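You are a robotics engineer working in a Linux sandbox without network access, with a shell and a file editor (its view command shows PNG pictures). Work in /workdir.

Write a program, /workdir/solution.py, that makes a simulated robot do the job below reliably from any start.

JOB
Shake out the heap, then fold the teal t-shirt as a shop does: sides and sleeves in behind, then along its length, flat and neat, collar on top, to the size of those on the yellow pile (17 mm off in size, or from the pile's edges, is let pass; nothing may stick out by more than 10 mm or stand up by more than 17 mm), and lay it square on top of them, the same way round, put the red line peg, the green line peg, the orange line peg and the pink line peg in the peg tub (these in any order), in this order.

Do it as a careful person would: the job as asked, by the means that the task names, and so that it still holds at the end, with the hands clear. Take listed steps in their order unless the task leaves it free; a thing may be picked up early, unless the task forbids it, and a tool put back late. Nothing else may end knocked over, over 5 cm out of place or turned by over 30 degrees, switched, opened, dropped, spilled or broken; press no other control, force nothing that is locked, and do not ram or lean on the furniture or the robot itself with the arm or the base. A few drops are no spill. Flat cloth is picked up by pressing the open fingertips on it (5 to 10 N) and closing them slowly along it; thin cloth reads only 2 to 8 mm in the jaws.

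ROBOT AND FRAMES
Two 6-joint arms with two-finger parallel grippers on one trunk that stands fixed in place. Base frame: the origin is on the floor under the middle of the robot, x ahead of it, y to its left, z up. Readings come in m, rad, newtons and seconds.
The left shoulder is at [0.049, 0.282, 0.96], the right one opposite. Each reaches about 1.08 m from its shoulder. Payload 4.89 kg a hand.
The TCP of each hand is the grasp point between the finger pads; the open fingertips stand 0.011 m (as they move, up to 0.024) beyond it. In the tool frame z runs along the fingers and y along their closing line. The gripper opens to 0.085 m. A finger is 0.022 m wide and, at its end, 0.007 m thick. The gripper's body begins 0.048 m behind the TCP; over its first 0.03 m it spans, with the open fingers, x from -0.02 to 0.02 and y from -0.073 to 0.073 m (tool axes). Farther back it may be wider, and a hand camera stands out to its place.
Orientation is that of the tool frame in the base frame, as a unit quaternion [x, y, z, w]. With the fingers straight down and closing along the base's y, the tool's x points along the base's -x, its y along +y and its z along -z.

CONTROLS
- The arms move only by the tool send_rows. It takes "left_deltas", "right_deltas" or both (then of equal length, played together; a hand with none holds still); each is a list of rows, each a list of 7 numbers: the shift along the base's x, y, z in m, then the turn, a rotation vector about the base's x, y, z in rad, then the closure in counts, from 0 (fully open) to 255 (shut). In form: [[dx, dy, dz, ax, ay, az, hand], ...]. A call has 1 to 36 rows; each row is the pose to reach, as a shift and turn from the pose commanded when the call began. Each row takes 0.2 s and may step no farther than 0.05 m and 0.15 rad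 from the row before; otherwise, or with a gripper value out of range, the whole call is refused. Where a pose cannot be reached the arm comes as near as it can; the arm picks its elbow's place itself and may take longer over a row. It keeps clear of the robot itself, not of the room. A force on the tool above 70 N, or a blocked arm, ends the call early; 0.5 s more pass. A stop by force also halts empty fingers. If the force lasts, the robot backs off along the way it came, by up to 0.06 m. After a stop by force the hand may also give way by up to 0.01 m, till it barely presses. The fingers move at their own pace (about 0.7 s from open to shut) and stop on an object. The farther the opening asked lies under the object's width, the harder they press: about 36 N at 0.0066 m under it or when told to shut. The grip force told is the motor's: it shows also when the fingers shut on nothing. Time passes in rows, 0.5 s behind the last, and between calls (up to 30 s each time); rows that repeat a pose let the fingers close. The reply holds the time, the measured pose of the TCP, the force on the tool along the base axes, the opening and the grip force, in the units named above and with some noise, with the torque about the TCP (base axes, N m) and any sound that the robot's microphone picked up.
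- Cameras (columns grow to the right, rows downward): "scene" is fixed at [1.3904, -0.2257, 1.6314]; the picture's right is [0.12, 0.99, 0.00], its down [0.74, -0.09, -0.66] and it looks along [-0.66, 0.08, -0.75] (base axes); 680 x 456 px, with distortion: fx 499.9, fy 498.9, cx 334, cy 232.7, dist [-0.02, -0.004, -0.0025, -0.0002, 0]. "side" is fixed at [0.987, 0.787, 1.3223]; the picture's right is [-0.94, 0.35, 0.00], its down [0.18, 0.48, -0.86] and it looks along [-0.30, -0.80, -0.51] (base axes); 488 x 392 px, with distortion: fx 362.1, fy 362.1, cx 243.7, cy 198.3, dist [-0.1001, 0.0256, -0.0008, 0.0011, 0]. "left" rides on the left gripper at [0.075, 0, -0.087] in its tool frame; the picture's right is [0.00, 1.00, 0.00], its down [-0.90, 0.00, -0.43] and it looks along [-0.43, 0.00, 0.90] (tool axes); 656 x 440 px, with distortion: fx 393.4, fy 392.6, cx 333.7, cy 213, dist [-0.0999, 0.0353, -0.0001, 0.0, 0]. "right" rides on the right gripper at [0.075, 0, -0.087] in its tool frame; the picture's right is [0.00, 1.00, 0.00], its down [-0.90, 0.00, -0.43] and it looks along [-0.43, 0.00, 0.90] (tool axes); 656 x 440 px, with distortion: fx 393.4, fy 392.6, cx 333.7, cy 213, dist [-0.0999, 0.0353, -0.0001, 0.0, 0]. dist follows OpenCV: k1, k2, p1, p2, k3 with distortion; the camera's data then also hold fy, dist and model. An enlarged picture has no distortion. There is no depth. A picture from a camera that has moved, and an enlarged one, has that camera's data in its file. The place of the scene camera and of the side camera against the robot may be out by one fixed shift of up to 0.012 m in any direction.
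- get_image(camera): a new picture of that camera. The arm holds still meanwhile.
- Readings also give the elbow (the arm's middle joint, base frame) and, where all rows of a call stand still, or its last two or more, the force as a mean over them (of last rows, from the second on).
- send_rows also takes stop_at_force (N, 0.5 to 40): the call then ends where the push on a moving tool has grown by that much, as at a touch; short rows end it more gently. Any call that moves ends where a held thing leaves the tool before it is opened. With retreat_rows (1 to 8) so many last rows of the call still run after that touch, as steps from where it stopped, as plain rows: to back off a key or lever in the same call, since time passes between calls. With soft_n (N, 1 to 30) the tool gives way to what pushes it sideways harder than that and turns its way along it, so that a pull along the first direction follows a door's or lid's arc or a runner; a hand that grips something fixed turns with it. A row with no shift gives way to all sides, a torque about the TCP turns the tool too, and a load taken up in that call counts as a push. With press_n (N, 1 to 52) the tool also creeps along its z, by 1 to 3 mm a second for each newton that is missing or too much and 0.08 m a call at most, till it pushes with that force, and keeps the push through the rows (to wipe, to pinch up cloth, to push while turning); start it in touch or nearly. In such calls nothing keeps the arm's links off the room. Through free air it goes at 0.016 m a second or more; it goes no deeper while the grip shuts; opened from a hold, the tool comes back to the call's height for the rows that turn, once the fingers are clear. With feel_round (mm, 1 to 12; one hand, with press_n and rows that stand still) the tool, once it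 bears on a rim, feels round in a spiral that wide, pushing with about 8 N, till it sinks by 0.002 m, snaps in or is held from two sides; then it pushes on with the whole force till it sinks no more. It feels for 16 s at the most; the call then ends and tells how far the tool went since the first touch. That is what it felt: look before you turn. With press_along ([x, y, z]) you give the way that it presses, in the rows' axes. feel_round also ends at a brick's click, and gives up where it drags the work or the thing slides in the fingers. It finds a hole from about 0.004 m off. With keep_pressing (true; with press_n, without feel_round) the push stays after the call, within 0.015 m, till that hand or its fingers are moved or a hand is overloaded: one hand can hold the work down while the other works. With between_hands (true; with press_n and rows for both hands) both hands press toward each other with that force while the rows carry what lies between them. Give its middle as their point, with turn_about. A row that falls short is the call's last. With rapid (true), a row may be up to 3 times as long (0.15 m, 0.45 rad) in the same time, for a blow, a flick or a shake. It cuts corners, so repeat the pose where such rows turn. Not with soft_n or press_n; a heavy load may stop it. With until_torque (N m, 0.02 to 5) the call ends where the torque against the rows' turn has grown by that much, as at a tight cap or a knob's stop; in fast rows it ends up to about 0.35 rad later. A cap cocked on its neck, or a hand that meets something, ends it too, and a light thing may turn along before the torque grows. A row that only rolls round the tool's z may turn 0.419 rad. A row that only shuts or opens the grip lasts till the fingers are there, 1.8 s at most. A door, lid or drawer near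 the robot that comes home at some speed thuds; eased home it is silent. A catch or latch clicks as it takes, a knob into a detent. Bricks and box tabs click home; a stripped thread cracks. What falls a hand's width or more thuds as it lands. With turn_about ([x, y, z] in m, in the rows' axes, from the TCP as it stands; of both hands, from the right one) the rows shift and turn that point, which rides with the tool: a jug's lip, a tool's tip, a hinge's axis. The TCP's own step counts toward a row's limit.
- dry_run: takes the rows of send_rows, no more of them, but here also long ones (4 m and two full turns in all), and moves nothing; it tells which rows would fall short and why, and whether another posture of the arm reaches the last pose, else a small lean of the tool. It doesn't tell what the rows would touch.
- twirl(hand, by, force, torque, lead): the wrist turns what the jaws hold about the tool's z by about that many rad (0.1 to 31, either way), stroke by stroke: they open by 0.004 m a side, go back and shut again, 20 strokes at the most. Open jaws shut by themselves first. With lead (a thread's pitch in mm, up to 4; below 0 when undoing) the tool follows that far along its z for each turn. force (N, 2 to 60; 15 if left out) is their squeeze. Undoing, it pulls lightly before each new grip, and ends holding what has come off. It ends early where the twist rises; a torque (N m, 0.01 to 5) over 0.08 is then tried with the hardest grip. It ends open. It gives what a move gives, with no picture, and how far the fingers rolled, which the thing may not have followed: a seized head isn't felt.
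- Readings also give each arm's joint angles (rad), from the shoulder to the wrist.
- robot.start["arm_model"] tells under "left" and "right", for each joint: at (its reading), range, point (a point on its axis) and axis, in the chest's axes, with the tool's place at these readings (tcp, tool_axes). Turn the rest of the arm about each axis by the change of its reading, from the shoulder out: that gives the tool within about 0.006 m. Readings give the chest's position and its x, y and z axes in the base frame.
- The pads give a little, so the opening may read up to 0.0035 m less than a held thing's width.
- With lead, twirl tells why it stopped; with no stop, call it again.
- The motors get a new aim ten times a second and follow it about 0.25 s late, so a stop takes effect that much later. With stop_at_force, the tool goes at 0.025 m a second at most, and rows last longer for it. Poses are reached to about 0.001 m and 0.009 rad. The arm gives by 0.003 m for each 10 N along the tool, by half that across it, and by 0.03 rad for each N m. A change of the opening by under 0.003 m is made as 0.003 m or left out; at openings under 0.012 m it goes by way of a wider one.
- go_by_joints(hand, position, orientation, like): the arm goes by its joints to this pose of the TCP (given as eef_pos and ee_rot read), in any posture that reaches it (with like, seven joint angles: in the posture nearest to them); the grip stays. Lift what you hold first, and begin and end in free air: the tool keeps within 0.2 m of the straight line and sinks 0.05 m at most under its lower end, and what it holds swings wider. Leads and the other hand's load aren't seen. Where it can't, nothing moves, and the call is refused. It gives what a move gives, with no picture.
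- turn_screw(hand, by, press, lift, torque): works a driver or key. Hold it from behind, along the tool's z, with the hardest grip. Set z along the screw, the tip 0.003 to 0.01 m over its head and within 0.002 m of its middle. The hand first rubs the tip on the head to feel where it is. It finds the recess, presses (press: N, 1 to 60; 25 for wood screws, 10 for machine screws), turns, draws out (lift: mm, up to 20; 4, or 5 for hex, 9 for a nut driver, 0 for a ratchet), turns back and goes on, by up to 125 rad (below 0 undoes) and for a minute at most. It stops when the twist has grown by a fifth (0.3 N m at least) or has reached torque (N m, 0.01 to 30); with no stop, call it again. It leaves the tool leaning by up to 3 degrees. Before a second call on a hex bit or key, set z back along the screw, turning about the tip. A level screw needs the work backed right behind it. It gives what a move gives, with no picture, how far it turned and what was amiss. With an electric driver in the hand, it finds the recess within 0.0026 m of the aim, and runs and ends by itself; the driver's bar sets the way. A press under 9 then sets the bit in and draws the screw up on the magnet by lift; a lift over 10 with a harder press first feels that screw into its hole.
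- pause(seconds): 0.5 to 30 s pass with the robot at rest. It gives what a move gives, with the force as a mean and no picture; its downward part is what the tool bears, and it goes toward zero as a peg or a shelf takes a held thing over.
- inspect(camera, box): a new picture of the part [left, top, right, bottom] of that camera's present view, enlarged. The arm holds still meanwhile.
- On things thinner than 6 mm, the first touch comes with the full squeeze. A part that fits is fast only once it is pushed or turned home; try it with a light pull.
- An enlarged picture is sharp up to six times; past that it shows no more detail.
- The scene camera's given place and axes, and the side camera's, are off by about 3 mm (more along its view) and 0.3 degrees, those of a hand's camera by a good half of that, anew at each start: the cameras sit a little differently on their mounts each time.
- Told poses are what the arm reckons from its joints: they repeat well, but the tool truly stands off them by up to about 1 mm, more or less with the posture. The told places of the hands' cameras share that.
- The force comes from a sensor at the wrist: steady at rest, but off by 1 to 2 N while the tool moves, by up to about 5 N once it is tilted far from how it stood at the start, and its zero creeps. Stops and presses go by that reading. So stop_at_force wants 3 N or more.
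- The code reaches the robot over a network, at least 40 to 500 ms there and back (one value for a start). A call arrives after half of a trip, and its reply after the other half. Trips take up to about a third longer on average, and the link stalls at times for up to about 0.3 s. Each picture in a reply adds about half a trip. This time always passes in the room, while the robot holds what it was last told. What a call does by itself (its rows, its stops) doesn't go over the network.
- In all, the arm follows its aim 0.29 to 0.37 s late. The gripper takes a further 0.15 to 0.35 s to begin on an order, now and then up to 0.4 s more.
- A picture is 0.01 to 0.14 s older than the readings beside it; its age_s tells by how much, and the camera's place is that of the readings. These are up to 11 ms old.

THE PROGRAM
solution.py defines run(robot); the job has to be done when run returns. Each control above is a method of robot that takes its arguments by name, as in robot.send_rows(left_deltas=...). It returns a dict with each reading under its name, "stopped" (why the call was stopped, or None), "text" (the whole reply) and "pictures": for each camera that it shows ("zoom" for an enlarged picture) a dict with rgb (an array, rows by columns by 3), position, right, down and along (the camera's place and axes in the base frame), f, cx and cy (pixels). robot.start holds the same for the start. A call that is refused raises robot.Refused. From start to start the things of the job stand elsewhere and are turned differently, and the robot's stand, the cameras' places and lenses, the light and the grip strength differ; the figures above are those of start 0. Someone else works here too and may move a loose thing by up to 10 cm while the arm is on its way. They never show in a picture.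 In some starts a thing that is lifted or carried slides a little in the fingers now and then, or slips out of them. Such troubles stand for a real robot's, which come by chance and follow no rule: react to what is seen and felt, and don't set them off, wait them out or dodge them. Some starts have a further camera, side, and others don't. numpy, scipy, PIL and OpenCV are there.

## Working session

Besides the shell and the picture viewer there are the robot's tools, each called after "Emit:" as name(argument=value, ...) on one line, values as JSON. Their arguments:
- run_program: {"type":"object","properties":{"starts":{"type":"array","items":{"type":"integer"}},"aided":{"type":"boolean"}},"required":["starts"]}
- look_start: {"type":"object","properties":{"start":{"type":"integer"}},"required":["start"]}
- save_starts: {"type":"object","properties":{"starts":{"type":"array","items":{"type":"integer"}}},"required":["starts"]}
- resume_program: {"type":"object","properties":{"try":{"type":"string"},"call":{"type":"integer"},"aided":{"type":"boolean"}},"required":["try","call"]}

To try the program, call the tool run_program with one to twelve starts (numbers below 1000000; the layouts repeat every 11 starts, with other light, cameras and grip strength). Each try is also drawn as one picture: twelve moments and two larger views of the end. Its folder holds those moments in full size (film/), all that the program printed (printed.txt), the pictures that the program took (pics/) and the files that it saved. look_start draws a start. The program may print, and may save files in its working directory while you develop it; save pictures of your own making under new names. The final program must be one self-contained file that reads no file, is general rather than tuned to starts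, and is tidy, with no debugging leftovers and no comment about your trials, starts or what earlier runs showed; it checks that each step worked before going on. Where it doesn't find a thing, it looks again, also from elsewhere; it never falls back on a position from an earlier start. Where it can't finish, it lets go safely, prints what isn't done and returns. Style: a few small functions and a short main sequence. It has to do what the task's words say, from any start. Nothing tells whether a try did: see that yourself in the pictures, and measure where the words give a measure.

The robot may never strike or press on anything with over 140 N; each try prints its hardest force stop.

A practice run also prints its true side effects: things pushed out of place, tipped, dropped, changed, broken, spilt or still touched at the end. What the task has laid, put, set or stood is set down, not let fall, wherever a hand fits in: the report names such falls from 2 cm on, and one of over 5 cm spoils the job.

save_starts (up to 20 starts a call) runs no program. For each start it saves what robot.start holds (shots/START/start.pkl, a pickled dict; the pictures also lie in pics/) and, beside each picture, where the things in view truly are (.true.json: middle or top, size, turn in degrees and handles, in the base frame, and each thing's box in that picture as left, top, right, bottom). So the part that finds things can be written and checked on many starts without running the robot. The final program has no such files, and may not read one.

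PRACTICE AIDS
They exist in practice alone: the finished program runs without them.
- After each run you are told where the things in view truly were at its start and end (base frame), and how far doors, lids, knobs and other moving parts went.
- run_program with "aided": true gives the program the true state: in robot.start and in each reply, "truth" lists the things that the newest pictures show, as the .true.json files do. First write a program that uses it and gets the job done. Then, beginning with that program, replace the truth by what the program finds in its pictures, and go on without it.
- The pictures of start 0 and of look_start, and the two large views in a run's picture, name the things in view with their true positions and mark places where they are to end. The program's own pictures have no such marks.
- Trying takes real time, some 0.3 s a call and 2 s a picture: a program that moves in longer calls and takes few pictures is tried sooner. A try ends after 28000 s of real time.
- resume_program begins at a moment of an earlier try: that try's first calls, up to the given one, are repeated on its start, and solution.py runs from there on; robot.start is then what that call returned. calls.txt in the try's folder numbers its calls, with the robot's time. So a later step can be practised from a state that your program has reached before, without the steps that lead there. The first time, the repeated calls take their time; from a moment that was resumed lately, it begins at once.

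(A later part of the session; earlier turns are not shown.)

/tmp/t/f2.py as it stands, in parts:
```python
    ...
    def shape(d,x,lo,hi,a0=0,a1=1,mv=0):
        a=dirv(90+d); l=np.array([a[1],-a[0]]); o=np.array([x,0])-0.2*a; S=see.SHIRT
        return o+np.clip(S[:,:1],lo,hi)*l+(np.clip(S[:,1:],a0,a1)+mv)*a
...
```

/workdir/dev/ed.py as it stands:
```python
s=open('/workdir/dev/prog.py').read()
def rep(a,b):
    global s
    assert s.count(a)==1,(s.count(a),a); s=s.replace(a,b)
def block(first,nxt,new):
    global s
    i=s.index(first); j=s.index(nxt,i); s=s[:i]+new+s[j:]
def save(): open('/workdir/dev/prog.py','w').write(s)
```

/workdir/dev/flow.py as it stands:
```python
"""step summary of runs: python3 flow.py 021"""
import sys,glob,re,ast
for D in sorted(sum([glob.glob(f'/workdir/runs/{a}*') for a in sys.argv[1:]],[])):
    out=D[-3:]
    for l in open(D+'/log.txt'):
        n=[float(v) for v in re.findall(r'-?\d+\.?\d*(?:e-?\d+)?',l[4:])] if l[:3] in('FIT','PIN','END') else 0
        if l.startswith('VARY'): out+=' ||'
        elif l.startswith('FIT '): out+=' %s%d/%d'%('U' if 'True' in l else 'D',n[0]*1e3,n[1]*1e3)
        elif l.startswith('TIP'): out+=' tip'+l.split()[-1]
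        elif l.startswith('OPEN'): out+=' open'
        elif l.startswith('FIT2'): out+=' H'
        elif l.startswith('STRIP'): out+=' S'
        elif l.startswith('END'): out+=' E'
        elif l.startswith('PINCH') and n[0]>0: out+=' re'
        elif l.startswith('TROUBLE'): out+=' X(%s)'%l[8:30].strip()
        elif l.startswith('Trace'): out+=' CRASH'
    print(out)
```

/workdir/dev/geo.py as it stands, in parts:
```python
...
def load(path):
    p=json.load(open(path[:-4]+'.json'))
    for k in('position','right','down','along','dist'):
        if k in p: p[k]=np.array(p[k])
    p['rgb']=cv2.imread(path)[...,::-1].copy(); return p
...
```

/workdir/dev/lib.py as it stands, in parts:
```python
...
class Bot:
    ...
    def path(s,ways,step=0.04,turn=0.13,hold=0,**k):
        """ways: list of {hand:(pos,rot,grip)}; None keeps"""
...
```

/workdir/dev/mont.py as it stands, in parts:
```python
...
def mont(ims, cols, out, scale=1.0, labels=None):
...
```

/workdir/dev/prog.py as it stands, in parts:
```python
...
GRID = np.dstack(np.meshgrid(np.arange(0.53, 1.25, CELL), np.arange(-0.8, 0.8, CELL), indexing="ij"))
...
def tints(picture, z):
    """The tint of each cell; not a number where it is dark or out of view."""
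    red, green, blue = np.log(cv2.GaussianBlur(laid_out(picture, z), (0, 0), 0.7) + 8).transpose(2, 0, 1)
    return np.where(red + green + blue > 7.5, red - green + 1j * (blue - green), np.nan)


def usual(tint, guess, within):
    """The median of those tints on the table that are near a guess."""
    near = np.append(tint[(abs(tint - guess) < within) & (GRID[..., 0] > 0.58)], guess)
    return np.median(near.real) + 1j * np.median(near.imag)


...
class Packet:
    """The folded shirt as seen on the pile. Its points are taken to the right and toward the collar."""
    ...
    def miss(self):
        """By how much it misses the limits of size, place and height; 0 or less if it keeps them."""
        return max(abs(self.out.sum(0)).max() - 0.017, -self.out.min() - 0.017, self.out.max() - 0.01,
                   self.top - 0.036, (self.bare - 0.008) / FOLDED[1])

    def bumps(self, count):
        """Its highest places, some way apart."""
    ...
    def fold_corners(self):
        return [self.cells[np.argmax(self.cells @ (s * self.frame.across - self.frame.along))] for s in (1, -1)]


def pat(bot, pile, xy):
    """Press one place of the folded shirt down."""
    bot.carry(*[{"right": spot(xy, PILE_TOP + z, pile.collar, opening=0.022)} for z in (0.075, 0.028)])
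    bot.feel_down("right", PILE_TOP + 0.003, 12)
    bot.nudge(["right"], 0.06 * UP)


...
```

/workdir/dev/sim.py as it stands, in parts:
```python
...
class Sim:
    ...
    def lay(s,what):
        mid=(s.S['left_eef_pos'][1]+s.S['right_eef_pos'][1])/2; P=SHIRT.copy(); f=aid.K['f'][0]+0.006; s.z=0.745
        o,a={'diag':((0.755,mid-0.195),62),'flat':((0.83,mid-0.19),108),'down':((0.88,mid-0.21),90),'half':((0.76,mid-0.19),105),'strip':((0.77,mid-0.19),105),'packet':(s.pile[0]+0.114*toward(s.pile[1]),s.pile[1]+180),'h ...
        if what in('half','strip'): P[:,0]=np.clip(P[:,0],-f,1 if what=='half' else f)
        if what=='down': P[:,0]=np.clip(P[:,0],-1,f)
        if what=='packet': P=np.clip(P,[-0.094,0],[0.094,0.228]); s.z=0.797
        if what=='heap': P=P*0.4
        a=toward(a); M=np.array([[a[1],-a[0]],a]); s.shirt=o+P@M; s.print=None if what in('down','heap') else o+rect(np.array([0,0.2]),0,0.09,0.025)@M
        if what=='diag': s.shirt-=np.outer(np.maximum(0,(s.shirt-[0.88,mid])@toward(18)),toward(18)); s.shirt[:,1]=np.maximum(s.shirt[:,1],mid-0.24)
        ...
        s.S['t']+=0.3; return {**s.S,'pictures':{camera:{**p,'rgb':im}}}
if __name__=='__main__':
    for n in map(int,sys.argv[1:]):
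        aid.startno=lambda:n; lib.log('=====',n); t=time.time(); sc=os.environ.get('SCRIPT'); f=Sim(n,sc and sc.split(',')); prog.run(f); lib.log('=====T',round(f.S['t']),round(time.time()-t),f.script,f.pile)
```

```bash
cd /workdir; cat dev/geo.py | head -40; cat > /tmp/t/bm.py <<'E'
import sys; sys.path.insert(0,'/workdir/dev')
from ends import *
import types
def rgb(p): return p
A=[];L=[]
for D in sorted(glob.glob(f'/workdir/runs/{sys.argv[1]}*')):
  T=open(D+'/log.txt').read().splitlines(); ps=sorted(glob.glob(D+'/pics/*right.png'))[-sum(l.startswith('pic right') for l in T):]
  E=[i for i,l in enumerate(T) if l.startswith('VIEWS')]
  for e in E[:1]+E[-1:]:
    *G,az=map(float,T[e].split()[1:4]); k=sum(l.startswith('pic right') for l in T[:e]); pics=[load(ps[k]),load(ps[k+1])]
    w=P.usual(P.tints(load(ps[0]),P.TABLE),P.WOOD,0.7); it=iter([{**p,'wood':w} for p in pics])
    P.look_down=lambda *a:next(it); P.log=lambda *a:0
    pk=P.Packet(types.SimpleNamespace(carry=lambda *a:0,poses=dict),types.SimpleNamespace(centre=np.array(G),collar=az))
    S=[t for t in ast.literal_eval([l for l in T[e:] if l.startswith("pic right")][0].split(' ',2)[2]) if 'teal' in t['name']]
    print(D[-3:],'top',round(pk.top*1e3),'true',round((S[0]['top_z']-.782)*1e3),'out',np.round(pk.out.ravel()*1e3),'bare',round(pk.bare*1e4),'miss',round(pk.miss()*1e3))
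    V=np.zeros(P.GRID.shape[:2]); ij=np.int32(np.round((pk.cells-P.GRID[0,0])/P.CELL)); V[ij[:,0],ij[:,1]]=pk.heights-0.782
    V=cv2.applyColorMap(np.clip(V/0.05*255,0,255).astype(np.uint8),cv2.COLORMAP_TURBO)
    for xy in [*pk.bumps(4),*pk.fold_corners()]: cv2.circle(V,tuple(int(v) for v in np.round((xy-P.GRID[0,0])/P.CELL)[::-1]),3,(255,255,255),1)
    c=np.int32((G-P.GRID[0,0])/P.CELL); V=V[max(0,c[0]-65):c[0]+65,c[1]-60:c[1]+60][::-1,::-1]; A.append(cv2.resize(V,None,fx=1.5,fy=1.5)); L.append(D[-3:])
mont(A,8,'/workdir/v/a.png',1,L)
E
cd /tmp/t; rm -f /workdir/v/a.png; python3 bm.py 022
```

```text
import numpy as np, cv2
def project(p,P):
    P=np.asarray(P,float); d=P-p['position']
    z=d@p['along']; x=d@p['right']/z; y=d@p['down']/z
    k=p.get('dist'); 
    if k is not None:
        r2=x*x+y*y; s=1+k[0]*r2+k[1]*r2*r2+k[4]*r2**3
        x,y=x*s+2*k[2]*x*y+k[3]*(r2+2*x*x), y*s+k[2]*(r2+2*y*y)+2*k[3]*x*y
    return np.stack([x*p['f']+p['cx'],y*p.get('fy',p['f'])+p['cy']],-1)
def ortho(p,z=0.74,x0=0.4,x1=1.5,y0=-0.8,y1=0.9,res=0.002):
    xs=np.arange(x1,x0,-res); ys=np.arange(y1,y0,-res)
    X,Y=np.meshgrid(xs,ys,indexing='ij')
    uv=project(p,np.stack([X,Y,np.full_like(X,z)],-1)).astype(np.float32)
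    return cv2.remap(p['rgb'][...,::-1].copy(),uv[...,0],uv[...,1],cv2.INTER_CUBIC)
def grid(im,x0=0.4,x1=1.5,y0=-0.8,y1=0.9,res=0.002,step=0.1):
    for x in np.arange(np.ceil(x0/step)*step,x1,step):
        r=int((x1-x)/res); cv2.line(im,(0,r),(im.shape[1],r),(255,255,255),1); cv2.putText(im,f'{x:.2f}',(2,r-2),0,0.4,(0,0,255),1)
    for y in np.arange(np.ceil(y0/step)*step,y1,step):
        c=int((y1-y)/res); cv2.line(im,(c,0),(c,im.shape[0]),(255,255,255),1); cv2.putText(im,f'{y:.2f}',(c+2,12),0,0.4,(0,0,255),1)
    return im
import json
def load(path):
    p=json.load(open(path[:-4]+'.json'))
    for k in('position','right','down','along','dist'):
        if k in p: p[k]=np.array(p[k])
    p['rgb']=cv2.imread(path)[...,::-1].copy(); return p
def top(path,z=0.745,box=(0.5,1.1,-0.3,0.4),res=0.001,g=True,step=0.05):
    p=load(path) if isinstance(path,str) else path
    im=ortho(p,z,*box,res)
    if g:
        im=cv2.addWeighted(im,0.75,grid(im.copy(),*box,res,step),0.25,0)
        x0,x1,y0,y1=box
        for x in np.arange(np.ceil(x0/step)*step,x1,step): cv2.putText(im,f'{x:.2f}',(2,int((x1-x)/res)-2),0,0.4,(0,0,255),1)
        for y in np.arange(np.ceil(y0/step)*step,y1,step): cv2.putText(im,f'{y:.2f}',(int((y1-y)/res)+2,12),0,0.4,(0,0,255),1)
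    return im
752 top 40 true 41 out [-4.  1. -0. -4.] bare 2 miss 4
752 top 30 true 31 out [-2.  3.  2. -5.] bare 1 miss -6
753 top 38 true 39 out [13. -6. -9. -2.] bare 2 miss 3
753 top 32 true 33 out [11. -2. -9. -2.] bare 1 miss 1
754 top 48 true 47 out [-5.  8. -8. -5.] bare 6 miss 12
754 top 34 true 39 out [-5.  9. -2. -4.] bare 9 miss -1
755 top 38 true 42 out [-3. -1.  7. -2.] bare 0 miss 2
755 top 28 true 42 out [-3. -5.  6. -1.] bare 1 miss -4
756 top 46 true 47 out [-4. -3. -7. -3.] bare 1 miss 10
756 top 32 true 39 out [-4. -4. -4. -4.] bare 1 miss -4
757 top 42 true 42 out [-2. -2. -7. -6.] bare 2 miss 6
757 top 34 true 32 out [ 2.  0. -6. -7.] bare 1 miss -2
758 top 52 true 53 out [ -1.  -0. -12.  -7.] bare 11 miss 16
758 top 38 true 37 out [ -1.  -0. -10.  -9.] bare 4 miss 2
759 top 42 true 46 out [-2. -1. -1. -5.] bare 0 miss 6
759 top 30 true 41 out [-3.  1.  0. -7.] bare 0 miss -6
760 top 44 true 47 out [ -8.   1. -16.  -7.] bare 22 miss 8
760 top 34 true 35 out [ -8.   1. -15.  -8.] bare 14 miss 6
761 top 32 true 36 out [ 4. -2. -3. -6.] bare 0 miss -4
761 top 26 true 32 out [ 1. -1. -1. -6.] bare 0 miss -9
762 top 40 true 41 out [-9. -5. -4. -3.] bare 6 miss 4
762 top 30 true 34 out [-8. -4. -2. -4.] bare 5 miss -6
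763 top 44 true 42 out [-1.  1.  6. -3.] bare 0 miss 8
763 top 36 true 37 out [-1.  1.  2. -3.] bare 0 miss 0
```

View /workdir/v/a.png

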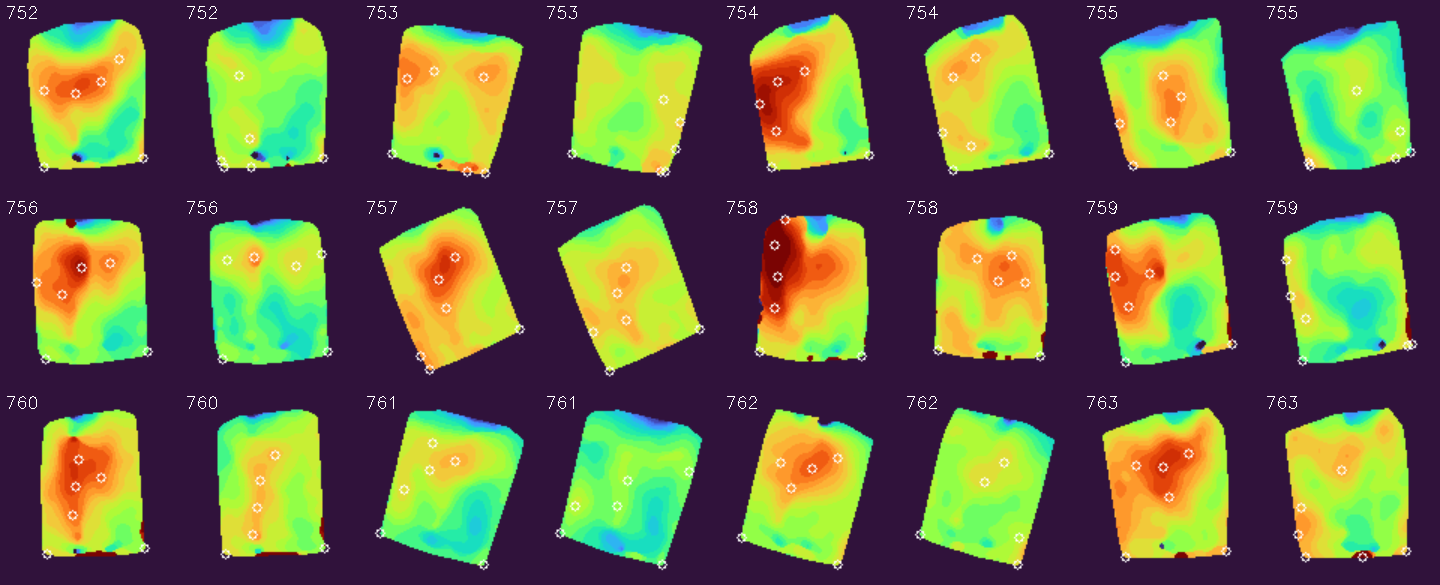

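```bash
cd /workdir; python3 - <<'E'
p='/workdir/dev/sim.py'; s=open(p).read()
s=s.replace("if __name__=='__main__':\n","if __name__=='__main__':\n    prog.heights=lambda p,l:np.full(prog.GRID.shape[:2],0.782+float(os.environ.get('TOP',0.03)))+0.002*np.sin(prog.GRID[...,0]*60)\n")
s=s.replace("P=np.clip(P,[-0.094,0],[0.094,0.228])","P=np.clip(P,[-0.094,0],[0.094,0.228])+[float(os.environ.get('OFF',0)),0]")
open(p,'w').write(s)
E
cd /tmp/t; rm -f log.txt; OFF=0.009 python3 /workdir/dev/sim.py 764 765 769 770; OFF=-0.009 python3 /workdir/dev/sim.py 766 768 770 771; grep -E '^(UNR|CLO|Tra|TRO|=====T|END)' log.txt | uniq | cut -c1-100; grep -A8 -m1 END log.txt | cut -c1-250
```

```text
UNREACH 0.005
END [189. 229.] right far left near [-9. -0.  9. -0.] top 32 bare 20
UNREACH 0.009
UNREACH move 0.009
END [189. 229.] right far left near [-9. -0.  9. -0.] top 32 bare 20
=====T 287 4 ['strip', 'down', 'diag', 'flat', 'half', 'strip', 'packet'] (array([ 0.699, -0.179]), 
END [189. 229.] right far left near [-9. -0.  9. -0.] top 32 bare 18
=====T 244 4 ['strip', 'down', 'diag', 'flat', 'half', 'strip', 'packet'] (array([ 0.706, -0.416]), 
END [190. 229.] right far left near [-9.  0.  9. -0.] top 32 bare 18
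=====T 265 4 ['strip', 'down', 'diag', 'flat', 'half', 'strip', 'packet'] (array([ 0.691, -0.411]), 
UNREACH 0.004
END [189. 230.] right far left near [-9.  1.  9.  0.] top 32 bare 20
=====T 270 4 ['strip', 'down', 'diag', 'flat', 'half', 'strip', 'packet'] (array([ 0.71816963, -0.51
END [189. 230.] right far left near [ 9. -0. -9.  1.] top 32 bare 20
=====T 263 4 ['strip', 'down', 'diag', 'flat', 'half', 'strip', 'packet'] (array([ 0.72, -0.38]), 6.
END [189. 230.] right far left near [ 9. -1. -9.  1.] top 32 bare 20
=====T 283 4 ['strip', 'down', 'diag', 'flat', 'half', 'strip', 'packet'] (array([ 0.717, -0.303]), 
UNREACH 0.004
END [189. 230.] right far left near [ 9.  1. -9.  0.] top 32 bare 21
=====T 267 4 ['strip', 'down', 'diag', 'flat', 'half', 'strip', 'packet'] (array([ 0.71816963, -0.51
END [190. 229.] right far left near [ 9. -1. -9.  1.] top 32 bare 19
=====T 282 4 ['strip', 'down', 'diag', 'flat', 'half', 'strip', 'packet'] (array([ 0.746, -0.199]), 
END [189. 229.] right far left near [-9. -0.  9. -0.] top 32 bare 20
PLAN 209 {'right': '83/0/0 83/0/0 83/0/0 83/0/0 83/0/0'}
[t=199.2 dt=3.6 real=0.1] L [0.55 0.3  1.15] [-0.  0.  0.] w=0.0850 F=[0, 0, 0] R [ 0.702 -0.05   0.78 ] [84.  0. -0.] w=0.0550 F=[0, np.int64(0), 0] stop=None
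[t=201.9 dt=2.7 real=0.0] L [0.55 0.3  1.15] [-0.  0.  0.] w=0.0850 F=[0, 0, 0] R [ 0.702 -0.05   0.78 ] [84.  0. -0.] w=0.0550 F=[0, np.int64(0), 0] stop=None
[t=203.0 dt=1.1 real=0.0] L [0.55 0.3  1.15] [-0.  0.  0.] w=0.0850 F=[0, 0, 0] R [ 0.702 -0.05   0.858] [84.  0. -0.] w=0.0550 F=[0, np.int64(0), 0] stop=None
PLAN 117 {'right': '-6/0/0 -6/0/0'}
[t=206.5 dt=3.5 real=0.1] L [0.55 0.3  1.15] [-0.  0.  0.] w=0.0850 F=[0, 0, 0] R [ 0.758 -0.23   0.81 ] [-6.  0. -0.] w=0.0220 F=[0, np.int64(5), 0] stop=None
[t=207.8 dt=1.3 real=0.0] L [0.55 0.3  1.15] [-0.  0.  0.] w=0.0850 F=[0, 0, 0] R [ 0.758 -0.23   0.785] [-6.  0. -0.] w=0.0220 F=[0, np.int64(5), 0] stop=None
[t=208.9 dt=1.1 real=0.0] L [0.55 0.3  1.15] [-0.  0.  0.] w=0.0850 F=[0, 0, 0] R [ 0.758 -0.23   0.845] [-6.  0. -0.] w=0.0220 F=[0, np.int64(5), 0] stop=None
```

```bash
cd /tmp/t; grep -B2 -A2 -m2 'UNREACH 0.009' log.txt | cut -c1-250
```

```text
[t=265.5 dt=1.1 real=0.0] L [0.55 0.3  1.15] [-0.  0.  0.] w=0.0850 F=[0, 0, 0] R [ 0.702 -0.05   0.858] [84.  0. -0.] w=0.0550 F=[0, np.int64(0), 0] stop=None
PLAN 2550 {'right': '173/11/0 173/0/-11'}
UNREACH 0.009
UNREACH move 0.009
[t=269.0 dt=3.5 real=0.1] L [0.55 0.3  1.15] [-0.  0.  0.] w=0.0850 F=[0, 0, 0] R [ 0.758 -0.23   0.812] [174.   0. -11.] w=0.0220 F=[0, np.int64(5), 0] stop=None
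```

```bash
cd /workdir; python3 - <<'E'
exec(open('dev/ed.py').read())
rep("""opening=0.022)} for z in (0.075, 0.028)])""","""opening=0.022)} for z in (0.075, 0.028)],
              either_way=True)""")
save()
E
cp dev/prog.py solution.py; cd /tmp/t; rm -f log.txt; OFF=0.009 python3 /workdir/dev/sim.py 764 768; grep -E '^(UNR|CLO|Tra|TRO|=====T)' log.txt | uniq | cut -c1-60
```

```text
UNREACH 0.005
=====T 284 4 ['strip', 'down', 'diag', 'flat', 'half', 'stri
=====T 279 4 ['strip', 'down', 'diag', 'flat', 'half', 'stri
```

Emit:
run_program(starts=[764,765,766,767,768,769,770,771,772,773,774,775], aided=true)

```text
start 764: the program ran to its end; ended at 225 s after 105 calls; force stops 0; side effects: none; picture: runs/023_start764/film.png
truly, at the start (base frame, m): teal t-shirt middle [0.988, -0.285, 0.772], its own corners (two of the hem, then the upper outer ends) [[0.991, -0.364, 0.741], [0.984, -0.292, 0.741], [1.087, -0.237, 0.741], [0.91, -0.339, 0.741]], the middle of its top edge [1.011, -0.201, 0.745], 21% lying open; red line peg middle [0.743, 0.583, 0.748], turned 4.0 degrees; tub top [0.862, 0.557, 0.75], turned -92.0 degrees; green line peg middle [0.79, 0.41, 0.756], turned 10.0 degrees; orange line peg middle [0.693, 0.575, 0.748], turned -176.0 degrees; pink line peg middle [0.707, 0.431, 0.756], turned -145.0 degrees; folded yellow t-shirt middle [0.699, -0.179, 0.771], turned -96.0 degrees; cream laundry board middle [0.83, 0.45, 0.744], turned -90.0 degrees; folded yellow t-shirt middle [0.704, -0.186, 0.75], turned -99.0 degrees; peg tub middle [0.862, 0.559, 0.768], turned -92.0 degrees
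truly, at the end (base frame, m): teal t-shirt middle [0.786, 0.122, 0.747], its own corners (two of the hem, then the upper outer ends) [[0.542, 0.187, 0.752], [0.668, -0.068, 0.742], [0.921, 0.001, 0.767], [0.803, 0.353, 0.749]], the middle of its top edge [0.793, 0.126, 0.746], 69% lying open; red line peg middle [0.743, 0.583, 0.748], turned 4.0 degrees; tub top [0.862, 0.556, 0.75], turned -92.0 degrees; green line peg middle [0.593, 0.492, 0.748], turned 94.0 degrees; orange line peg middle [0.693, 0.575, 0.748], turned -176.0 degrees; pink line peg middle [0.598, 0.611, 0.748], turned -92.0 degrees; cream laundry board middle [0.833, 0.445, 0.744], turned -88.0 degrees; peg tub middle [0.862, 0.557, 0.768], turned -92.0 degrees; folded yellow t-shirt middle [0.699, -0.179, 0.771], turned -96.0 degrees; folded yellow t-shirt middle [0.704, -0.186, 0.75], turned -99.0 degrees
Folding: the shirt does not lie open

start 765: the program ran to its end; ended at 275 s after 142 calls; force stops 0; side effects: none; picture: runs/023_start765/film.png
truly, at the start (base frame, m): teal t-shirt middle [0.965, -0.367, 0.772], its own corners (two of the hem, then the upper outer ends) [[0.995, -0.441, 0.741], [0.964, -0.375, 0.741], [1.043, -0.289, 0.741], [0.91, -0.444, 0.741]], the middle of its top edge [0.96, -0.281, 0.745], 20% lying open; red line peg middle [0.857, 0.489, 0.748], turned 74.0 degrees; tub top [0.905, 0.35, 0.752], turned -90.0 degrees; green line peg middle [0.807, 0.325, 0.756], turned 175.0 degrees; orange line peg middle [0.743, 0.479, 0.748], turned 9.0 degrees; pink line peg middle [0.707, 0.3, 0.756], turned 1.0 degrees; folded yellow t-shirt middle [0.706, -0.416, 0.771], turned -82.0 degrees; folded yellow t-shirt middle [0.713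, -0.421, 0.75], turned -85.0 degrees; cream laundry board middle [0.83, 0.35, 0.744], turned -90.0 degrees
truly, at the end (base frame, m): teal t-shirt middle [0.702, -0.412, 0.793], its own corners (two of the hem, then the upper outer ends) [[0.771, -0.365, 0.787], [0.788, -0.429, 0.79], [0.752, -0.393, 0.791], [0.759, -0.378, 0.796]], the middle of its top edge [0.82, -0.418, 0.783], 29% lying open; red line peg middle [0.857, 0.489, 0.748], turned 74.0 degrees; tub top [0.905, 0.35, 0.752], turned -90.0 degrees; green line peg middle [0.807, 0.325, 0.756], turned 175.0 degrees; orange line peg middle [0.743, 0.479, 0.748], turned 9.0 degrees; pink line peg middle [0.707, 0.3, 0.756], turned 1.0 degrees; folded yellow t-shirt middle [0.707, -0.416, 0.771], turned -82.0 degrees; folded yellow t-shirt middle [0.713, -0.421, 0.75], turned -85.0 degrees

start 766: the program ran to its end; ended at 326 s after 148 calls; force stops 0; side effects: none; picture: runs/023_start766/film.png
truly, at the start (base frame, m): teal t-shirt middle [1.012, -0.407, 0.772], its own corners (two of the hem, then the upper outer ends) [[1.028, -0.485, 0.741], [1.01, -0.415, 0.741], [1.103, -0.344, 0.741], [0.944, -0.473, 0.741]], the middle of its top edge [1.023, -0.321, 0.745], 21% lying open; red line peg middle [0.814, 0.381, 0.756], turned -156.0 degrees; tub top [0.93, 0.379, 0.752], turned -91.0 degrees; green line peg middle [0.763, 0.222, 0.748], turned -127.0 degrees; orange line peg middle [0.643, 0.384, 0.748], turned -91.0 degrees; pink line peg middle [0.753, 0.342, 0.756], turned -16.0 degrees; cream laundry board middle [0.855, 0.38, 0.744], turned -91.0 degrees
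truly, at the end (base frame, m): teal t-shirt middle [0.712, -0.376, 0.794], its own corners (two of the hem, then the upper outer ends) [[0.768, -0.353, 0.789], [0.784, -0.378, 0.792], [0.754, -0.349, 0.801], [0.767, -0.425, 0.8]], the middle of its top edge [0.822, -0.382, 0.783], 26% lying open; red line peg middle [0.814, 0.381, 0.756], turned -156.0 degrees; tub top [0.93, 0.379, 0.752], turned -91.0 degrees; green line peg middle [0.736, 0.447, 0.756], turned -85.0 degrees; orange line peg middle [0.643, 0.384, 0.748], turned -91.0 degrees; pink line peg middle [0.753, 0.342, 0.756], turned -16.0 degrees; folded yellow t-shirt middle [0.722, -0.38, 0.771], turned -84.0 degrees; folded yellow t-shirt middle [0.727, -0.385, 0.75], turned -86.0 degrees

start 767: the program ran to its end; ended at 319 s after 158 calls; force stops 0; side effects: none; picture: runs/023_start767/film.png
truly, at the start (base frame, m): teal t-shirt middle [0.993, -0.476, 0.772], its own corners (two of the hem, then the upper outer ends) [[0.992, -0.556, 0.741], [0.989, -0.483, 0.741], [1.095, -0.434, 0.741], [0.912, -0.526, 0.741]], the middle of its top edge [1.021, -0.394, 0.745], 20% lying open; red line peg middle [0.746, 0.395, 0.753], turned 61.0 degrees; tub top [0.905, 0.3, 0.752], turned -90.0 degrees; green line peg middle [0.765, 0.127, 0.748], turned -71.0 degrees; orange line peg middle [0.652, 0.326, 0.748], turned -8.0 degrees; pink line peg middle [0.717, 0.278, 0.756], turned -116.0 degrees; folded yellow t-shirt middle [0.702, -0.345, 0.771], turned -86.0 degrees; folded yellow t-shirt middle [0.709, -0.35, 0.75], turned -88.0 degrees; cream laundry board middle [0.83, 0.3, 0.744], turned -90.0 degrees; peg tub middle [0.905, 0.3, 0.77], turned -90.0 degrees
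truly, at the end (base frame, m): teal t-shirt middle [0.695, -0.34, 0.792], its own corners (two of the hem, then the upper outer ends) [[0.772, -0.283, 0.793], [0.79, -0.376, 0.784], [0.746, -0.308, 0.792], [0.77, -0.301, 0.792]], the middle of its top edge [0.808, -0.356, 0.783], 30% lying open; red line peg middle [0.746, 0.395, 0.753], turned 61.0 degrees; tub top [0.905, 0.3, 0.752], turned -90.0 degrees; green line peg middle [0.602, 0.428, 0.748], turned -86.0 degrees; orange line peg middle [0.652, 0.326, 0.748], turned -8.0 degrees; pink line peg middle [0.717, 0.278, 0.756], turned -116.0 degrees; folded yellow t-shirt middle [0.702, -0.344, 0.771], turned -85.0 degrees; folded yellow t-shirt middle [0.709, -0.351, 0.75], turned -89.0 degrees

start 768: the program ran to its end; ended at 284 s after 152 calls; force stops 0; side effects: none; picture: runs/023_start768/film.png
truly, at the start (base frame, m): teal t-shirt middle [0.951, -0.343, 0.772], its own corners (two of the hem, then the upper outer ends) [[0.97, -0.42, 0.741], [0.949, -0.35, 0.741], [1.04, -0.277, 0.741], [0.885, -0.41, 0.741]], the middle of its top edge [0.959, -0.256, 0.745], 21% lying open; red line peg middle [0.829, 0.361, 0.756], turned 171.0 degrees; tub top [0.93, 0.37, 0.752], turned -85.0 degrees; green line peg middle [0.773, 0.189, 0.748], turned -137.0 degrees; orange line peg middle [0.794, 0.439, 0.756], turned 175.0 degrees; pink line peg middle [0.717, 0.322, 0.756], turned -51.0 degrees; folded yellow t-shirt middle [0.717, -0.303, 0.771], turned -65.0 degrees; folded yellow t-shirt middle [0.725, -0.306, 0.75], turned -68.0 degrees; cream laundry board middle [0.855, 0.363, 0.744], turned -85.0 degrees; peg tub middle [0.93, 0.37, 0.77], turned -85.0 degrees
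truly, at the end (base frame, m): teal t-shirt middle [0.705, -0.312, 0.797], its own corners (two of the hem, then the upper outer ends) [[0.701, -0.264, 0.791], [0.773, -0.299, 0.784], [0.733, -0.28, 0.783], [0.744, -0.315, 0.807]], the middle of its top edge [0.83, -0.275, 0.783], 27% lying open; red line peg middle [0.829, 0.361, 0.756], turned 171.0 degrees; tub top [0.93, 0.37, 0.752], turned -85.0 degrees; green line peg middle [0.602, 0.502, 0.748], turned -93.0 degrees; orange line peg middle [0.794, 0.439, 0.756], turned 175.0 degrees; pink line peg middle [0.717, 0.322, 0.756], turned -51.0 degrees; folded yellow t-shirt middle [0.719, -0.304, 0.771], turned -65.0 degrees; folded yellow t-shirt middle [0.725, -0.306, 0.75], turned -68.0 degrees

start 769: the program ran to its end; ended at 203 s after 94 calls; force stops 0; side effects: none; picture: runs/023_start769/film.png
truly, at the start (base frame, m): teal t-shirt middle [0.968, -0.463, 0.772], its own corners (two of the hem, then the upper outer ends) [[0.984, -0.541, 0.741], [0.966, -0.471, 0.741], [1.059, -0.4, 0.741], [0.9, -0.529, 0.741]], the middle of its top edge [0.979, -0.377, 0.745], 21% lying open; red line peg middle [0.79, 0.29, 0.756], turned -10.0 degrees; tub top [0.905, 0.25, 0.752], turned -90.0 degrees; green line peg middle [0.804, 0.104, 0.748], turned 61.0 degrees; orange line peg middle [0.705, 0.343, 0.753], turned 54.0 degrees; pink line peg middle [0.687, 0.195, 0.756], turned -58.0 degrees; folded yellow t-shirt middle [0.691, -0.411, 0.771], turned -89.0 degrees; folded yellow t-shirt middle [0.697, -0.417, 0.75], turned -91.0 degrees; cream laundry board middle [0.83, 0.25, 0.744], turned -90.0 degrees; peg tub middle [0.905, 0.25, 0.77], turned -90.0 degrees
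truly, at the end (base frame, m): teal t-shirt middle [0.764, -0.074, 0.745], its own corners (two of the hem, then the upper outer ends) [[0.844, 0.161, 0.753], [0.582, 0.064, 0.745], [0.591, -0.239, 0.751], [1.03, -0.106, 0.749]], the middle of its top edge [0.824, -0.258, 0.742], 88% lying open; red line peg middle [0.79, 0.29, 0.756], turned -10.0 degrees; tub top [0.905, 0.25, 0.752], turned -90.0 degrees; green line peg middle [0.601, 0.27, 0.748], turned 93.0 degrees; orange line peg middle [0.705, 0.343, 0.753], turned 54.0 degrees; pink line peg middle [0.687, 0.195, 0.756], turned -58.0 degrees; folded yellow t-shirt middle [0.691, -0.411, 0.771], turned -89.0 degrees; folded yellow t-shirt middle [0.697, -0.417, 0.75], turned -91.0 degrees; cream laundry board middle [0.83, 0.25, 0.744], turned -90.0 degrees; peg tub middle [0.905, 0.25, 0.77], turned -90.0 degrees
Folding: the shirt does not lie open

start 770: the program ran to its end; ended at 307 s after 151 calls; force stops 0; side effects: none; picture: runs/023_start770/film.png
truly, at the start (base frame, m): teal t-shirt middle [0.958, -0.439, 0.772], its own corners (two of the hem, then the upper outer ends) [[0.941, -0.516, 0.741], [0.953, -0.444, 0.741], [1.066, -0.417, 0.741], [0.87, -0.471, 0.741]], the middle of its top edge [1.002, -0.364, 0.745], 21% lying open; red line peg middle [0.74, 0.374, 0.748], turned 36.0 degrees; tub top [0.905, 0.25, 0.752], turned -90.0 degrees; green line peg middle [0.788, 0.231, 0.756], turned -141.0 degrees; orange line peg middle [0.669, 0.309, 0.753], turned 90.0 degrees; pink line peg middle [0.728, 0.21, 0.756], turned -15.0 degrees; cream laundry board middle [0.83, 0.25, 0.744], turned -90.0 degrees; peg tub middle [0.905, 0.25, 0.77], turned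 -90.0 degrees
truly, at the end (base frame, m): teal t-shirt middle [0.699, -0.508, 0.793], its own corners (two of the hem, then the upper outer ends) [[0.775, -0.466, 0.787], [0.779, -0.541, 0.783], [0.754, -0.467, 0.791], [0.768, -0.501, 0.783]], the middle of its top edge [0.803, -0.546, 0.783], 29% lying open; red line peg middle [0.74, 0.374, 0.748], turned 36.0 degrees; tub top [0.905, 0.25, 0.752], turned -90.0 degrees; green line peg middle [0.788, 0.231, 0.756], turned -141.0 degrees; orange line peg middle [0.669, 0.309, 0.753], turned 90.0 degrees; pink line peg middle [0.728, 0.21, 0.756], turned -15.0 degrees; folded yellow t-shirt middle [0.711, -0.512, 0.771], turned -96.0 degrees; folded yellow t-shirt middle [0.717, -0.51, 0.75], turned -96.0 degrees

start 771: the program ran to its end; ended at 165 s after 81 calls; force stops 0; side effects: none; picture: runs/023_start771/film.png
truly, at the start (base frame, m): teal t-shirt middle [1.018, -0.317, 0.772], its own corners (two of the hem, then the upper outer ends) [[1.038, -0.394, 0.741], [1.016, -0.324, 0.741], [1.105, -0.249, 0.741], [0.954, -0.386, 0.741]], the middle of its top edge [1.024, -0.23, 0.745], 20% lying open; red line peg middle [0.79, 0.49, 0.756], turned -10.0 degrees; tub top [0.905, 0.45, 0.752], turned -90.0 degrees; green line peg middle [0.744, 0.275, 0.748], turned 145.0 degrees; orange line peg middle [0.727, 0.538, 0.754], turned 42.0 degrees; pink line peg middle [0.728, 0.41, 0.756], turned -15.0 degrees; cream laundry board middle [0.83, 0.45, 0.744], turned -90.0 degrees; peg tub middle [0.905, 0.45, 0.77], turned -90.0 degrees
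truly, at the end (base frame, m): teal t-shirt middle [0.727, -0.032, 0.772], its own corners (two of the hem, then the upper outer ends) [[0.695, -0.035, 0.809], [0.773, 0.047, 0.752], [0.697, 0.024, 0.741], [0.785, -0.006, 0.751]], the middle of its top edge [0.811, -0.041, 0.742], 18% lying open; red line peg middle [0.79, 0.49, 0.756], turned -10.0 degrees; tub top [0.905, 0.45, 0.752], turned -90.0 degrees; green line peg middle [0.6, 0.466, 0.748], turned 95.0 degrees; orange line peg middle [0.727, 0.538, 0.754], turned 42.0 degrees; pink line peg middle [0.728, 0.41, 0.756], turned -15.0 degrees; folded yellow t-shirt middle [0.746, -0.199, 0.771], turned -87.0 degrees; folded yellow t-shirt middle [0.752, -0.204, 0.75], turned -89.0 degrees; cream laundry board middle [0.83, 0.45, 0.744], turned -90.0 degrees; peg tub middle [0.905, 0.45, 0.77], turned -90.0 degrees
Folding: a hand fell short

start 772: the program ran to its end; ended at 287 s after 148 calls; force stops 0; side effects: none; picture: runs/023_start772/film.png
truly, at the start (base frame, m): teal t-shirt middle [1.022, -0.39, 0.772], its own corners (two of the hem, then the upper outer ends) [[1.033, -0.468, 0.741], [1.019, -0.397, 0.741], [1.117, -0.333, 0.741], [0.95, -0.45, 0.741]], the middle of its top edge [1.039, -0.304, 0.745], 20% lying open; red line peg middle [0.822, 0.401, 0.756], turned 86.0 degrees; tub top [0.937, 0.379, 0.752], turned -92.0 degrees; green line peg middle [0.758, 0.207, 0.748], turned 7.0 degrees; orange line peg middle [0.647, 0.364, 0.748], turned 156.0 degrees; pink line peg middle [0.759, 0.345, 0.756], turned -17.0 degrees; folded yellow t-shirt middle [0.72, -0.287, 0.771], turned -102.0 degrees; folded yellow t-shirt middle [0.724, -0.293, 0.75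], turned -105.0 degrees; cream laundry board middle [0.862, 0.381, 0.744], turned -92.0 degrees; peg tub middle [0.937, 0.379, 0.77], turned -92.0 degrees
truly, at the end (base frame, m): teal t-shirt middle [0.715, -0.28, 0.796], its own corners (two of the hem, then the upper outer ends) [[0.805, -0.268, 0.788], [0.798, -0.314, 0.788], [0.744, -0.289, 0.785], [0.769, -0.328, 0.802]], the middle of its top edge [0.823, -0.33, 0.799], 26% lying open; red line peg middle [0.822, 0.401, 0.756], turned 86.0 degrees; tub top [0.937, 0.379, 0.752], turned -92.0 degrees; green line peg middle [0.601, 0.511, 0.748], turned 94.0 degrees; orange line peg middle [0.647, 0.364, 0.748], turned 156.0 degrees; pink line peg middle [0.759, 0.345, 0.756], turned -17.0 degrees; folded yellow t-shirt middle [0.722, -0.287, 0.771], turned -102.0 degrees; folded yellow t-shirt middle [0.725, -0.293, 0.75], turned -105.0 degrees

start 773: the program ran to its end; ended at 244 s after 133 calls; force stops 0; side effects: none; picture: runs/023_start773/film.png
truly, at the start (base frame, m): teal t-shirt middle [0.959, -0.361, 0.772], its own corners (two of the hem, then the upper outer ends) [[0.984, -0.437, 0.741], [0.957, -0.369, 0.741], [1.042, -0.289, 0.741], [0.899, -0.434, 0.741]], the middle of its top edge [0.96, -0.275, 0.745], 20% lying open; red line peg middle [0.793, 0.418, 0.756], turned -10.0 degrees; tub top [0.908, 0.378, 0.752], turned -90.0 degrees; green line peg middle [0.798, 0.191, 0.748], turned 156.0 degrees; orange line peg middle [0.734, 0.474, 0.753], turned 23.0 degrees; pink line peg middle [0.722, 0.289, 0.754], turned -2.0 degrees; folded yellow t-shirt middle [0.726, -0.279, 0.771], turned -103.0 degrees; cream laundry board middle [0.833,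 0.378, 0.744], turned -90.0 degrees; folded yellow t-shirt middle [0.731, -0.286, 0.75], turned -106.0 degrees; peg tub middle [0.908, 0.378, 0.77], turned -90.0 degrees
truly, at the end (base frame, m): teal t-shirt middle [0.719, -0.277, 0.794], its own corners (two of the hem, then the upper outer ends) [[0.797, -0.272, 0.789], [0.784, -0.351, 0.789], [0.74, -0.29, 0.786], [0.775, -0.321, 0.796]], the middle of its top edge [0.835, -0.309, 0.789], 29% lying open; red line peg middle [0.793, 0.418, 0.756], turned -10.0 degrees; tub top [0.908, 0.378, 0.752], turned -90.0 degrees; green line peg middle [0.593, 0.4, 0.748], turned 90.0 degrees; orange line peg middle [0.734, 0.474, 0.753], turned 23.0 degrees; pink line peg middle [0.61, 0.516, 0.748], turned -90.0 degrees; folded yellow t-shirt middle [0.728, -0.279, 0.771], turned -103.0 degrees; folded yellow t-shirt middle [0.732, -0.286, 0.75], turned -106.0 degrees

start 774: the program ran to its end; ended at 268 s after 148 calls; force stops 0; side effects: none; picture: runs/023_start774/film.png
truly, at the start (base frame, m): teal t-shirt middle [0.982, -0.281, 0.772], its own corners (two of the hem, then the upper outer ends) [[1.006, -0.357, 0.741], [0.98, -0.289, 0.741], [1.065, -0.209, 0.741], [0.921, -0.354, 0.741]], the middle of its top edge [0.983, -0.195, 0.745], 20% lying open; red line peg middle [0.779, 0.445, 0.756], turned -127.0 degrees; tub top [0.853, 0.556, 0.75], turned 173.0 degrees; green line peg middle [0.795, 0.302, 0.748], turned 169.0 degrees; orange line peg middle [0.676, 0.499, 0.753], turned 161.0 degrees; pink line peg middle [0.698, 0.407, 0.756], turned 13.0 degrees; folded yellow t-shirt middle [0.7, -0.21, 0.771], turned -86.0 degrees; folded yellow t-shirt middle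 [0.707, -0.215, 0.75], turned -89.0 degrees
truly, at the end (base frame, m): teal t-shirt middle [0.696, -0.206, 0.794], its own corners (two of the hem, then the upper outer ends) [[0.763, -0.176, 0.787], [0.768, -0.206, 0.785], [0.732, -0.219, 0.788], [0.741, -0.221, 0.804]], the middle of its top edge [0.814, -0.223, 0.788], 29% lying open; red line peg middle [0.779, 0.445, 0.756], turned -127.0 degrees; tub top [0.853, 0.556, 0.75], turned 173.0 degrees; green line peg middle [0.6, 0.574, 0.748], turned 93.0 degrees; orange line peg middle [0.676, 0.499, 0.753], turned 161.0 degrees; pink line peg middle [0.698, 0.407, 0.756], turned 13.0 degrees; folded yellow t-shirt middle [0.702, -0.21, 0.771], turned -86.0 degrees; folded yellow t-shirt middle [0.707, -0.215, 0.75], turned -89.0 degrees

start 775: the program ran to its end; ended at 280 s after 140 calls; force stops 0; side effects: none; picture: runs/023_start775/film.png
truly, at the start (base frame, m): teal t-shirt middle [0.988, -0.285, 0.772], its own corners (two of the hem, then the upper outer ends) [[0.991, -0.364, 0.741], [0.984, -0.292, 0.741], [1.087, -0.237, 0.741], [0.91, -0.339, 0.741]], the middle of its top edge [1.011, -0.201, 0.745], 21% lying open; red line peg middle [0.743, 0.583, 0.748], turned 4.0 degrees; tub top [0.862, 0.557, 0.75], turned -92.0 degrees; green line peg middle [0.79, 0.41, 0.756], turned 10.0 degrees; orange line peg middle [0.693, 0.575, 0.748], turned -176.0 degrees; pink line peg middle [0.707, 0.431, 0.756], turned -145.0 degrees; folded yellow t-shirt middle [0.699, -0.179, 0.771], turned -96.0 degrees; folded yellow t-shirt middle [0.704, -0.186, 0.75], turned -99.0 degrees
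truly, at the end (base frame, m): teal t-shirt middle [0.692, -0.176, 0.794], its own corners (two of the hem, then the upper outer ends) [[0.801, -0.097, 0.79], [0.777, -0.226, 0.791], [0.738, -0.153, 0.789], [0.737, -0.206, 0.796]], the middle of its top edge [0.801, -0.198, 0.783], 29% lying open; red line peg middle [0.743, 0.583, 0.748], turned 4.0 degrees; tub top [0.867, 0.559, 0.75], turned -90.0 degrees; green line peg middle [0.594, 0.497, 0.748], turned 90.0 degrees; orange line peg middle [0.693, 0.575, 0.748], turned -176.0 degrees; pink line peg middle [0.598, 0.612, 0.748], turned -89.0 degrees; folded yellow t-shirt middle [0.699, -0.179, 0.771], turned -96.0 degrees; folded yellow t-shirt middle [0.704, -0.186, 0.75], turned -99.0 degrees
```

```bash
cd /workdir; rm -f v/a.png; python3 dev/flow.py 023; sed -i 's/A.append(np.vstack(\[im,V\[20:-20:2,:\]\])); L.append(f.{n}.{m}.)/if "VIEWS" not in "".join(T[e+1:]) or "all" in os.environ: A.append(np.vstack([im,V[20:-20:2,:]])); L.append(f"{n}.{m}")/' dev/ends.py; python3 dev/ends.py 023 | cut -c1-170 | sed 's/ W (\(...\) ...) inset/ W\1 i/'
```

```text
764 || D23/16 tip0 U8/3 U7/4 U9/4 tip1 X(the shirt does not lie)
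765 || D23/16 tip0 U8/3 U4/2 H S E E E E
766 || D23/16 tip0 U7/2 U6/4 H S E E E E
767 || D23/16 tip0 U9/4 U5/4 H S E E E E
768 || D23/16 tip0 U9/3 U5/4 re H re re S E E E E
769 || D24/16 tip0 U7/3 U10/6 tip1 U9/2 X(the shirt does not lie)
770 || D24/16 tip0 U8/3 U5/4 re H S re E E E E
771 || D23/16 tip0 U9/3 U8/4 U9/6 tip0 X(a hand fell short)
772 || D23/16 tip0 U9/2 U5/3 H S E E E E
773 || D23/16 tip0 U6/2 U5/2 H S E E
774 || D23/16 tip0 U9/3 U6/3 re H S E E E E
775 || D23/16 tip0 U7/2 U5/3 re H S E E
765.0 202x228 far+2 near-3 left+13 right-0 w[175 179 197 200] h[29 38 42] top 42 W (18 182) inset 51 strip 179 179 175 186 191 Y 81 64
765.1 205x229 far+4 near-4 left+15 right+1 w[176 182 194 203] h[18 26 27] top 34 W (18 182) inset 51 strip 179 179 175 186 191 Y 81 64
765.2 206x229 far+4 near-4 left+18 right-0 w[181 185 198 205] h[24 29 32] top 31 W (18 182) inset 51 strip 179 179 175 186 191 Y 81 64
765.3 200x230 far+6 near-4 left+12 right-0 w[182 185 192 199] h[23 26 29] top 31 W (18 182) inset 51 strip 179 179 175 186 191 Y 81 64
766.0 170x223 far-5 near-1 left-4 right-15 w[164 163 164 163] h[30 39 42] top 42 W174 i 57 strip 165 164 163 167 172 Y 64 76
766.1 172x224 far-4 near-1 left-4 right-14 w[166 168 170 168] h[24 32 33] top 32 W174 i 57 strip 165 164 163 167 172 Y 64 76
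766.2 173x223 far-4 near-2 left-3 right-14 w[167 168 170 169] h[24 30 33] top 32 W174 i 57 strip 165 164 163 167 172 Y 64 76
766.3 174x224 far-3 near-2 left-1 right-14 w[168 169 170 168] h[23 29 30] top 31 W174 i 57 strip 165 164 163 167 172 Y 64 76
767.0 212x226 far-5 near+2 left+11 right+13 w[179 190 205 210] h[20 27 30] top 36 W (18 182) inset 57 strip 178 175 175 181 184 Y 57 69
767.1 210x224 far-4 near-1 left+11 right+10 w[178 192 205 206] h[17 20 23] top 29 W (18 182) inset 57 strip 178 175 175 181 184 Y 57 69
767.2 205x226 far-4 near+1 left+2 right+14 w[181 192 202 196] h[17 21 21] top 28 W (18 182) inset 57 strip 178 175 175 181 184 Y 57 69
767.3 203x224 far-6 near+2 left+7 right+7 w[180 193 202 193] h[15 20 20] top 26 W (18 182) inset 57 strip 178 175 175 181 184 Y 57 69
768.0 184x230 far+1 near+1 left-5 right-0 w[175 172 167 152] h[36 53 59] top 60 W174 i 51 strip 171 169 163 186 194 Y 64 92
768.1 181x234 far+4 near+1 left-5 right-3 w[175 174 170 162] h[30 41 45] top 45 W174 i 51 strip 171 169 163 186 194 Y 64 92
768.2 184x236 far+7 near+1 left-4 right-2 w[178 174 172 166] h[30 41 44] top 42 W174 i 51 strip 171 169 163 186 194 Y 64 92
768.3 182x235 far+6 near+1 left-4 right-3 w[178 175 172 168] h[29 36 41] top 41 W174 i 51 strip 171 169 163 186 194 Y 64 92
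770.0 192x228 far-5 near+4 left+4 right-2 w[169 178 190 187] h[29 42 45] top 50 W174 i 57 strip 178 175 170 173 178 Y 4 79
770.1 204x226 far-5 near+2 left+18 right-3 w[172 181 198 202] h[21 27 30] top 33 W174 i 57 strip 178 175 170 173 178 Y 4 79
770.2 205x227 far-4 near+2 left+18 right-2 w[172 182 194 205] h[20 26 29] top 33 W174 i 57 strip 178 175 170 173 178 Y 4 79
770.3 202x226 far-4 near+1 left+14 right-2 w[174 186 200 200] h[20 23 26] top 30 W174 i 57 strip 178 175 170 173 178 Y 4 79
772.0 170x222 far-3 near-4 left-6 right-12 w[169 163 163 158] h[29 38 45] top 50 W174 i 51 strip 173 169 166 173 185 Y 68 65
772.1 173x228 far+3 near-4 left-4 right-12 w[170 164 168 163] h[24 32 35] top 40 W174 i 51 strip 173 169 166 173 185 Y 68 65
772.2 173x226 far+2 near-5 left-4 right-12 w[170 164 167 163] h[23 30 35] top 40 W174 i 51 strip 173 169 166 173 185 Y 68 65
772.3 173x226 far+3 near-7 left-3 right-14 w[170 164 168 163] h[23 29 32] top 36 W174 i 51 strip 173 169 166 173 185 Y 68 65
773.0 187x232 far+2 near+1 left-4 right+2 w[181 176 184 184] h[27 36 39] top 41 W (18 182) inset 51 strip 180 178 180 177 183 Y 76 14
773.1 191x232 far+3 near-1 left-3 right+4 w[180 179 187 186] h[24 29 30] top 31 W (18 182) inset 51 strip 180 178 180 177 183 Y 76 14
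774.0 182x223 far-2 near-4 left-0 right-6 w[174 175 176 178] h[27 39 44] top 44 W174 i 57 strip 170 169 167 169 171 Y 73 77
774.1 186x228 far+3 near-4 left-0 right-3 w[173 176 176 182] h[24 32 35] top 35 W174 i 57 strip 170 169 167 169 171 Y 73 77
774.2 186x227 far+3 near-5 left+1 right-4 w[173 175 178 184] h[23 30 33] top 34 W174 i 57 strip 170 169 167 169 171 Y 73 77
774.3 185x229 far+6 near-5 left+1 right-5 w[173 176 178 184] h[23 29 32] top 33 W174 i 57 strip 170 169 167 169 171 Y 73 77
775.0 192x227 far-2 near-1 left+4 right-2 w[181 184 191 188] h[24 32 51] top 38 W (18 182) inset 57 strip 167 173 178 180 188 Y 61 68
775.1 191x227 far-3 near+1 left+3 right-2 w[180 186 190 187] h[20 26 51] top 32 W (18 182) inset 57 strip 167 173 178 180 188 Y 61 68
```

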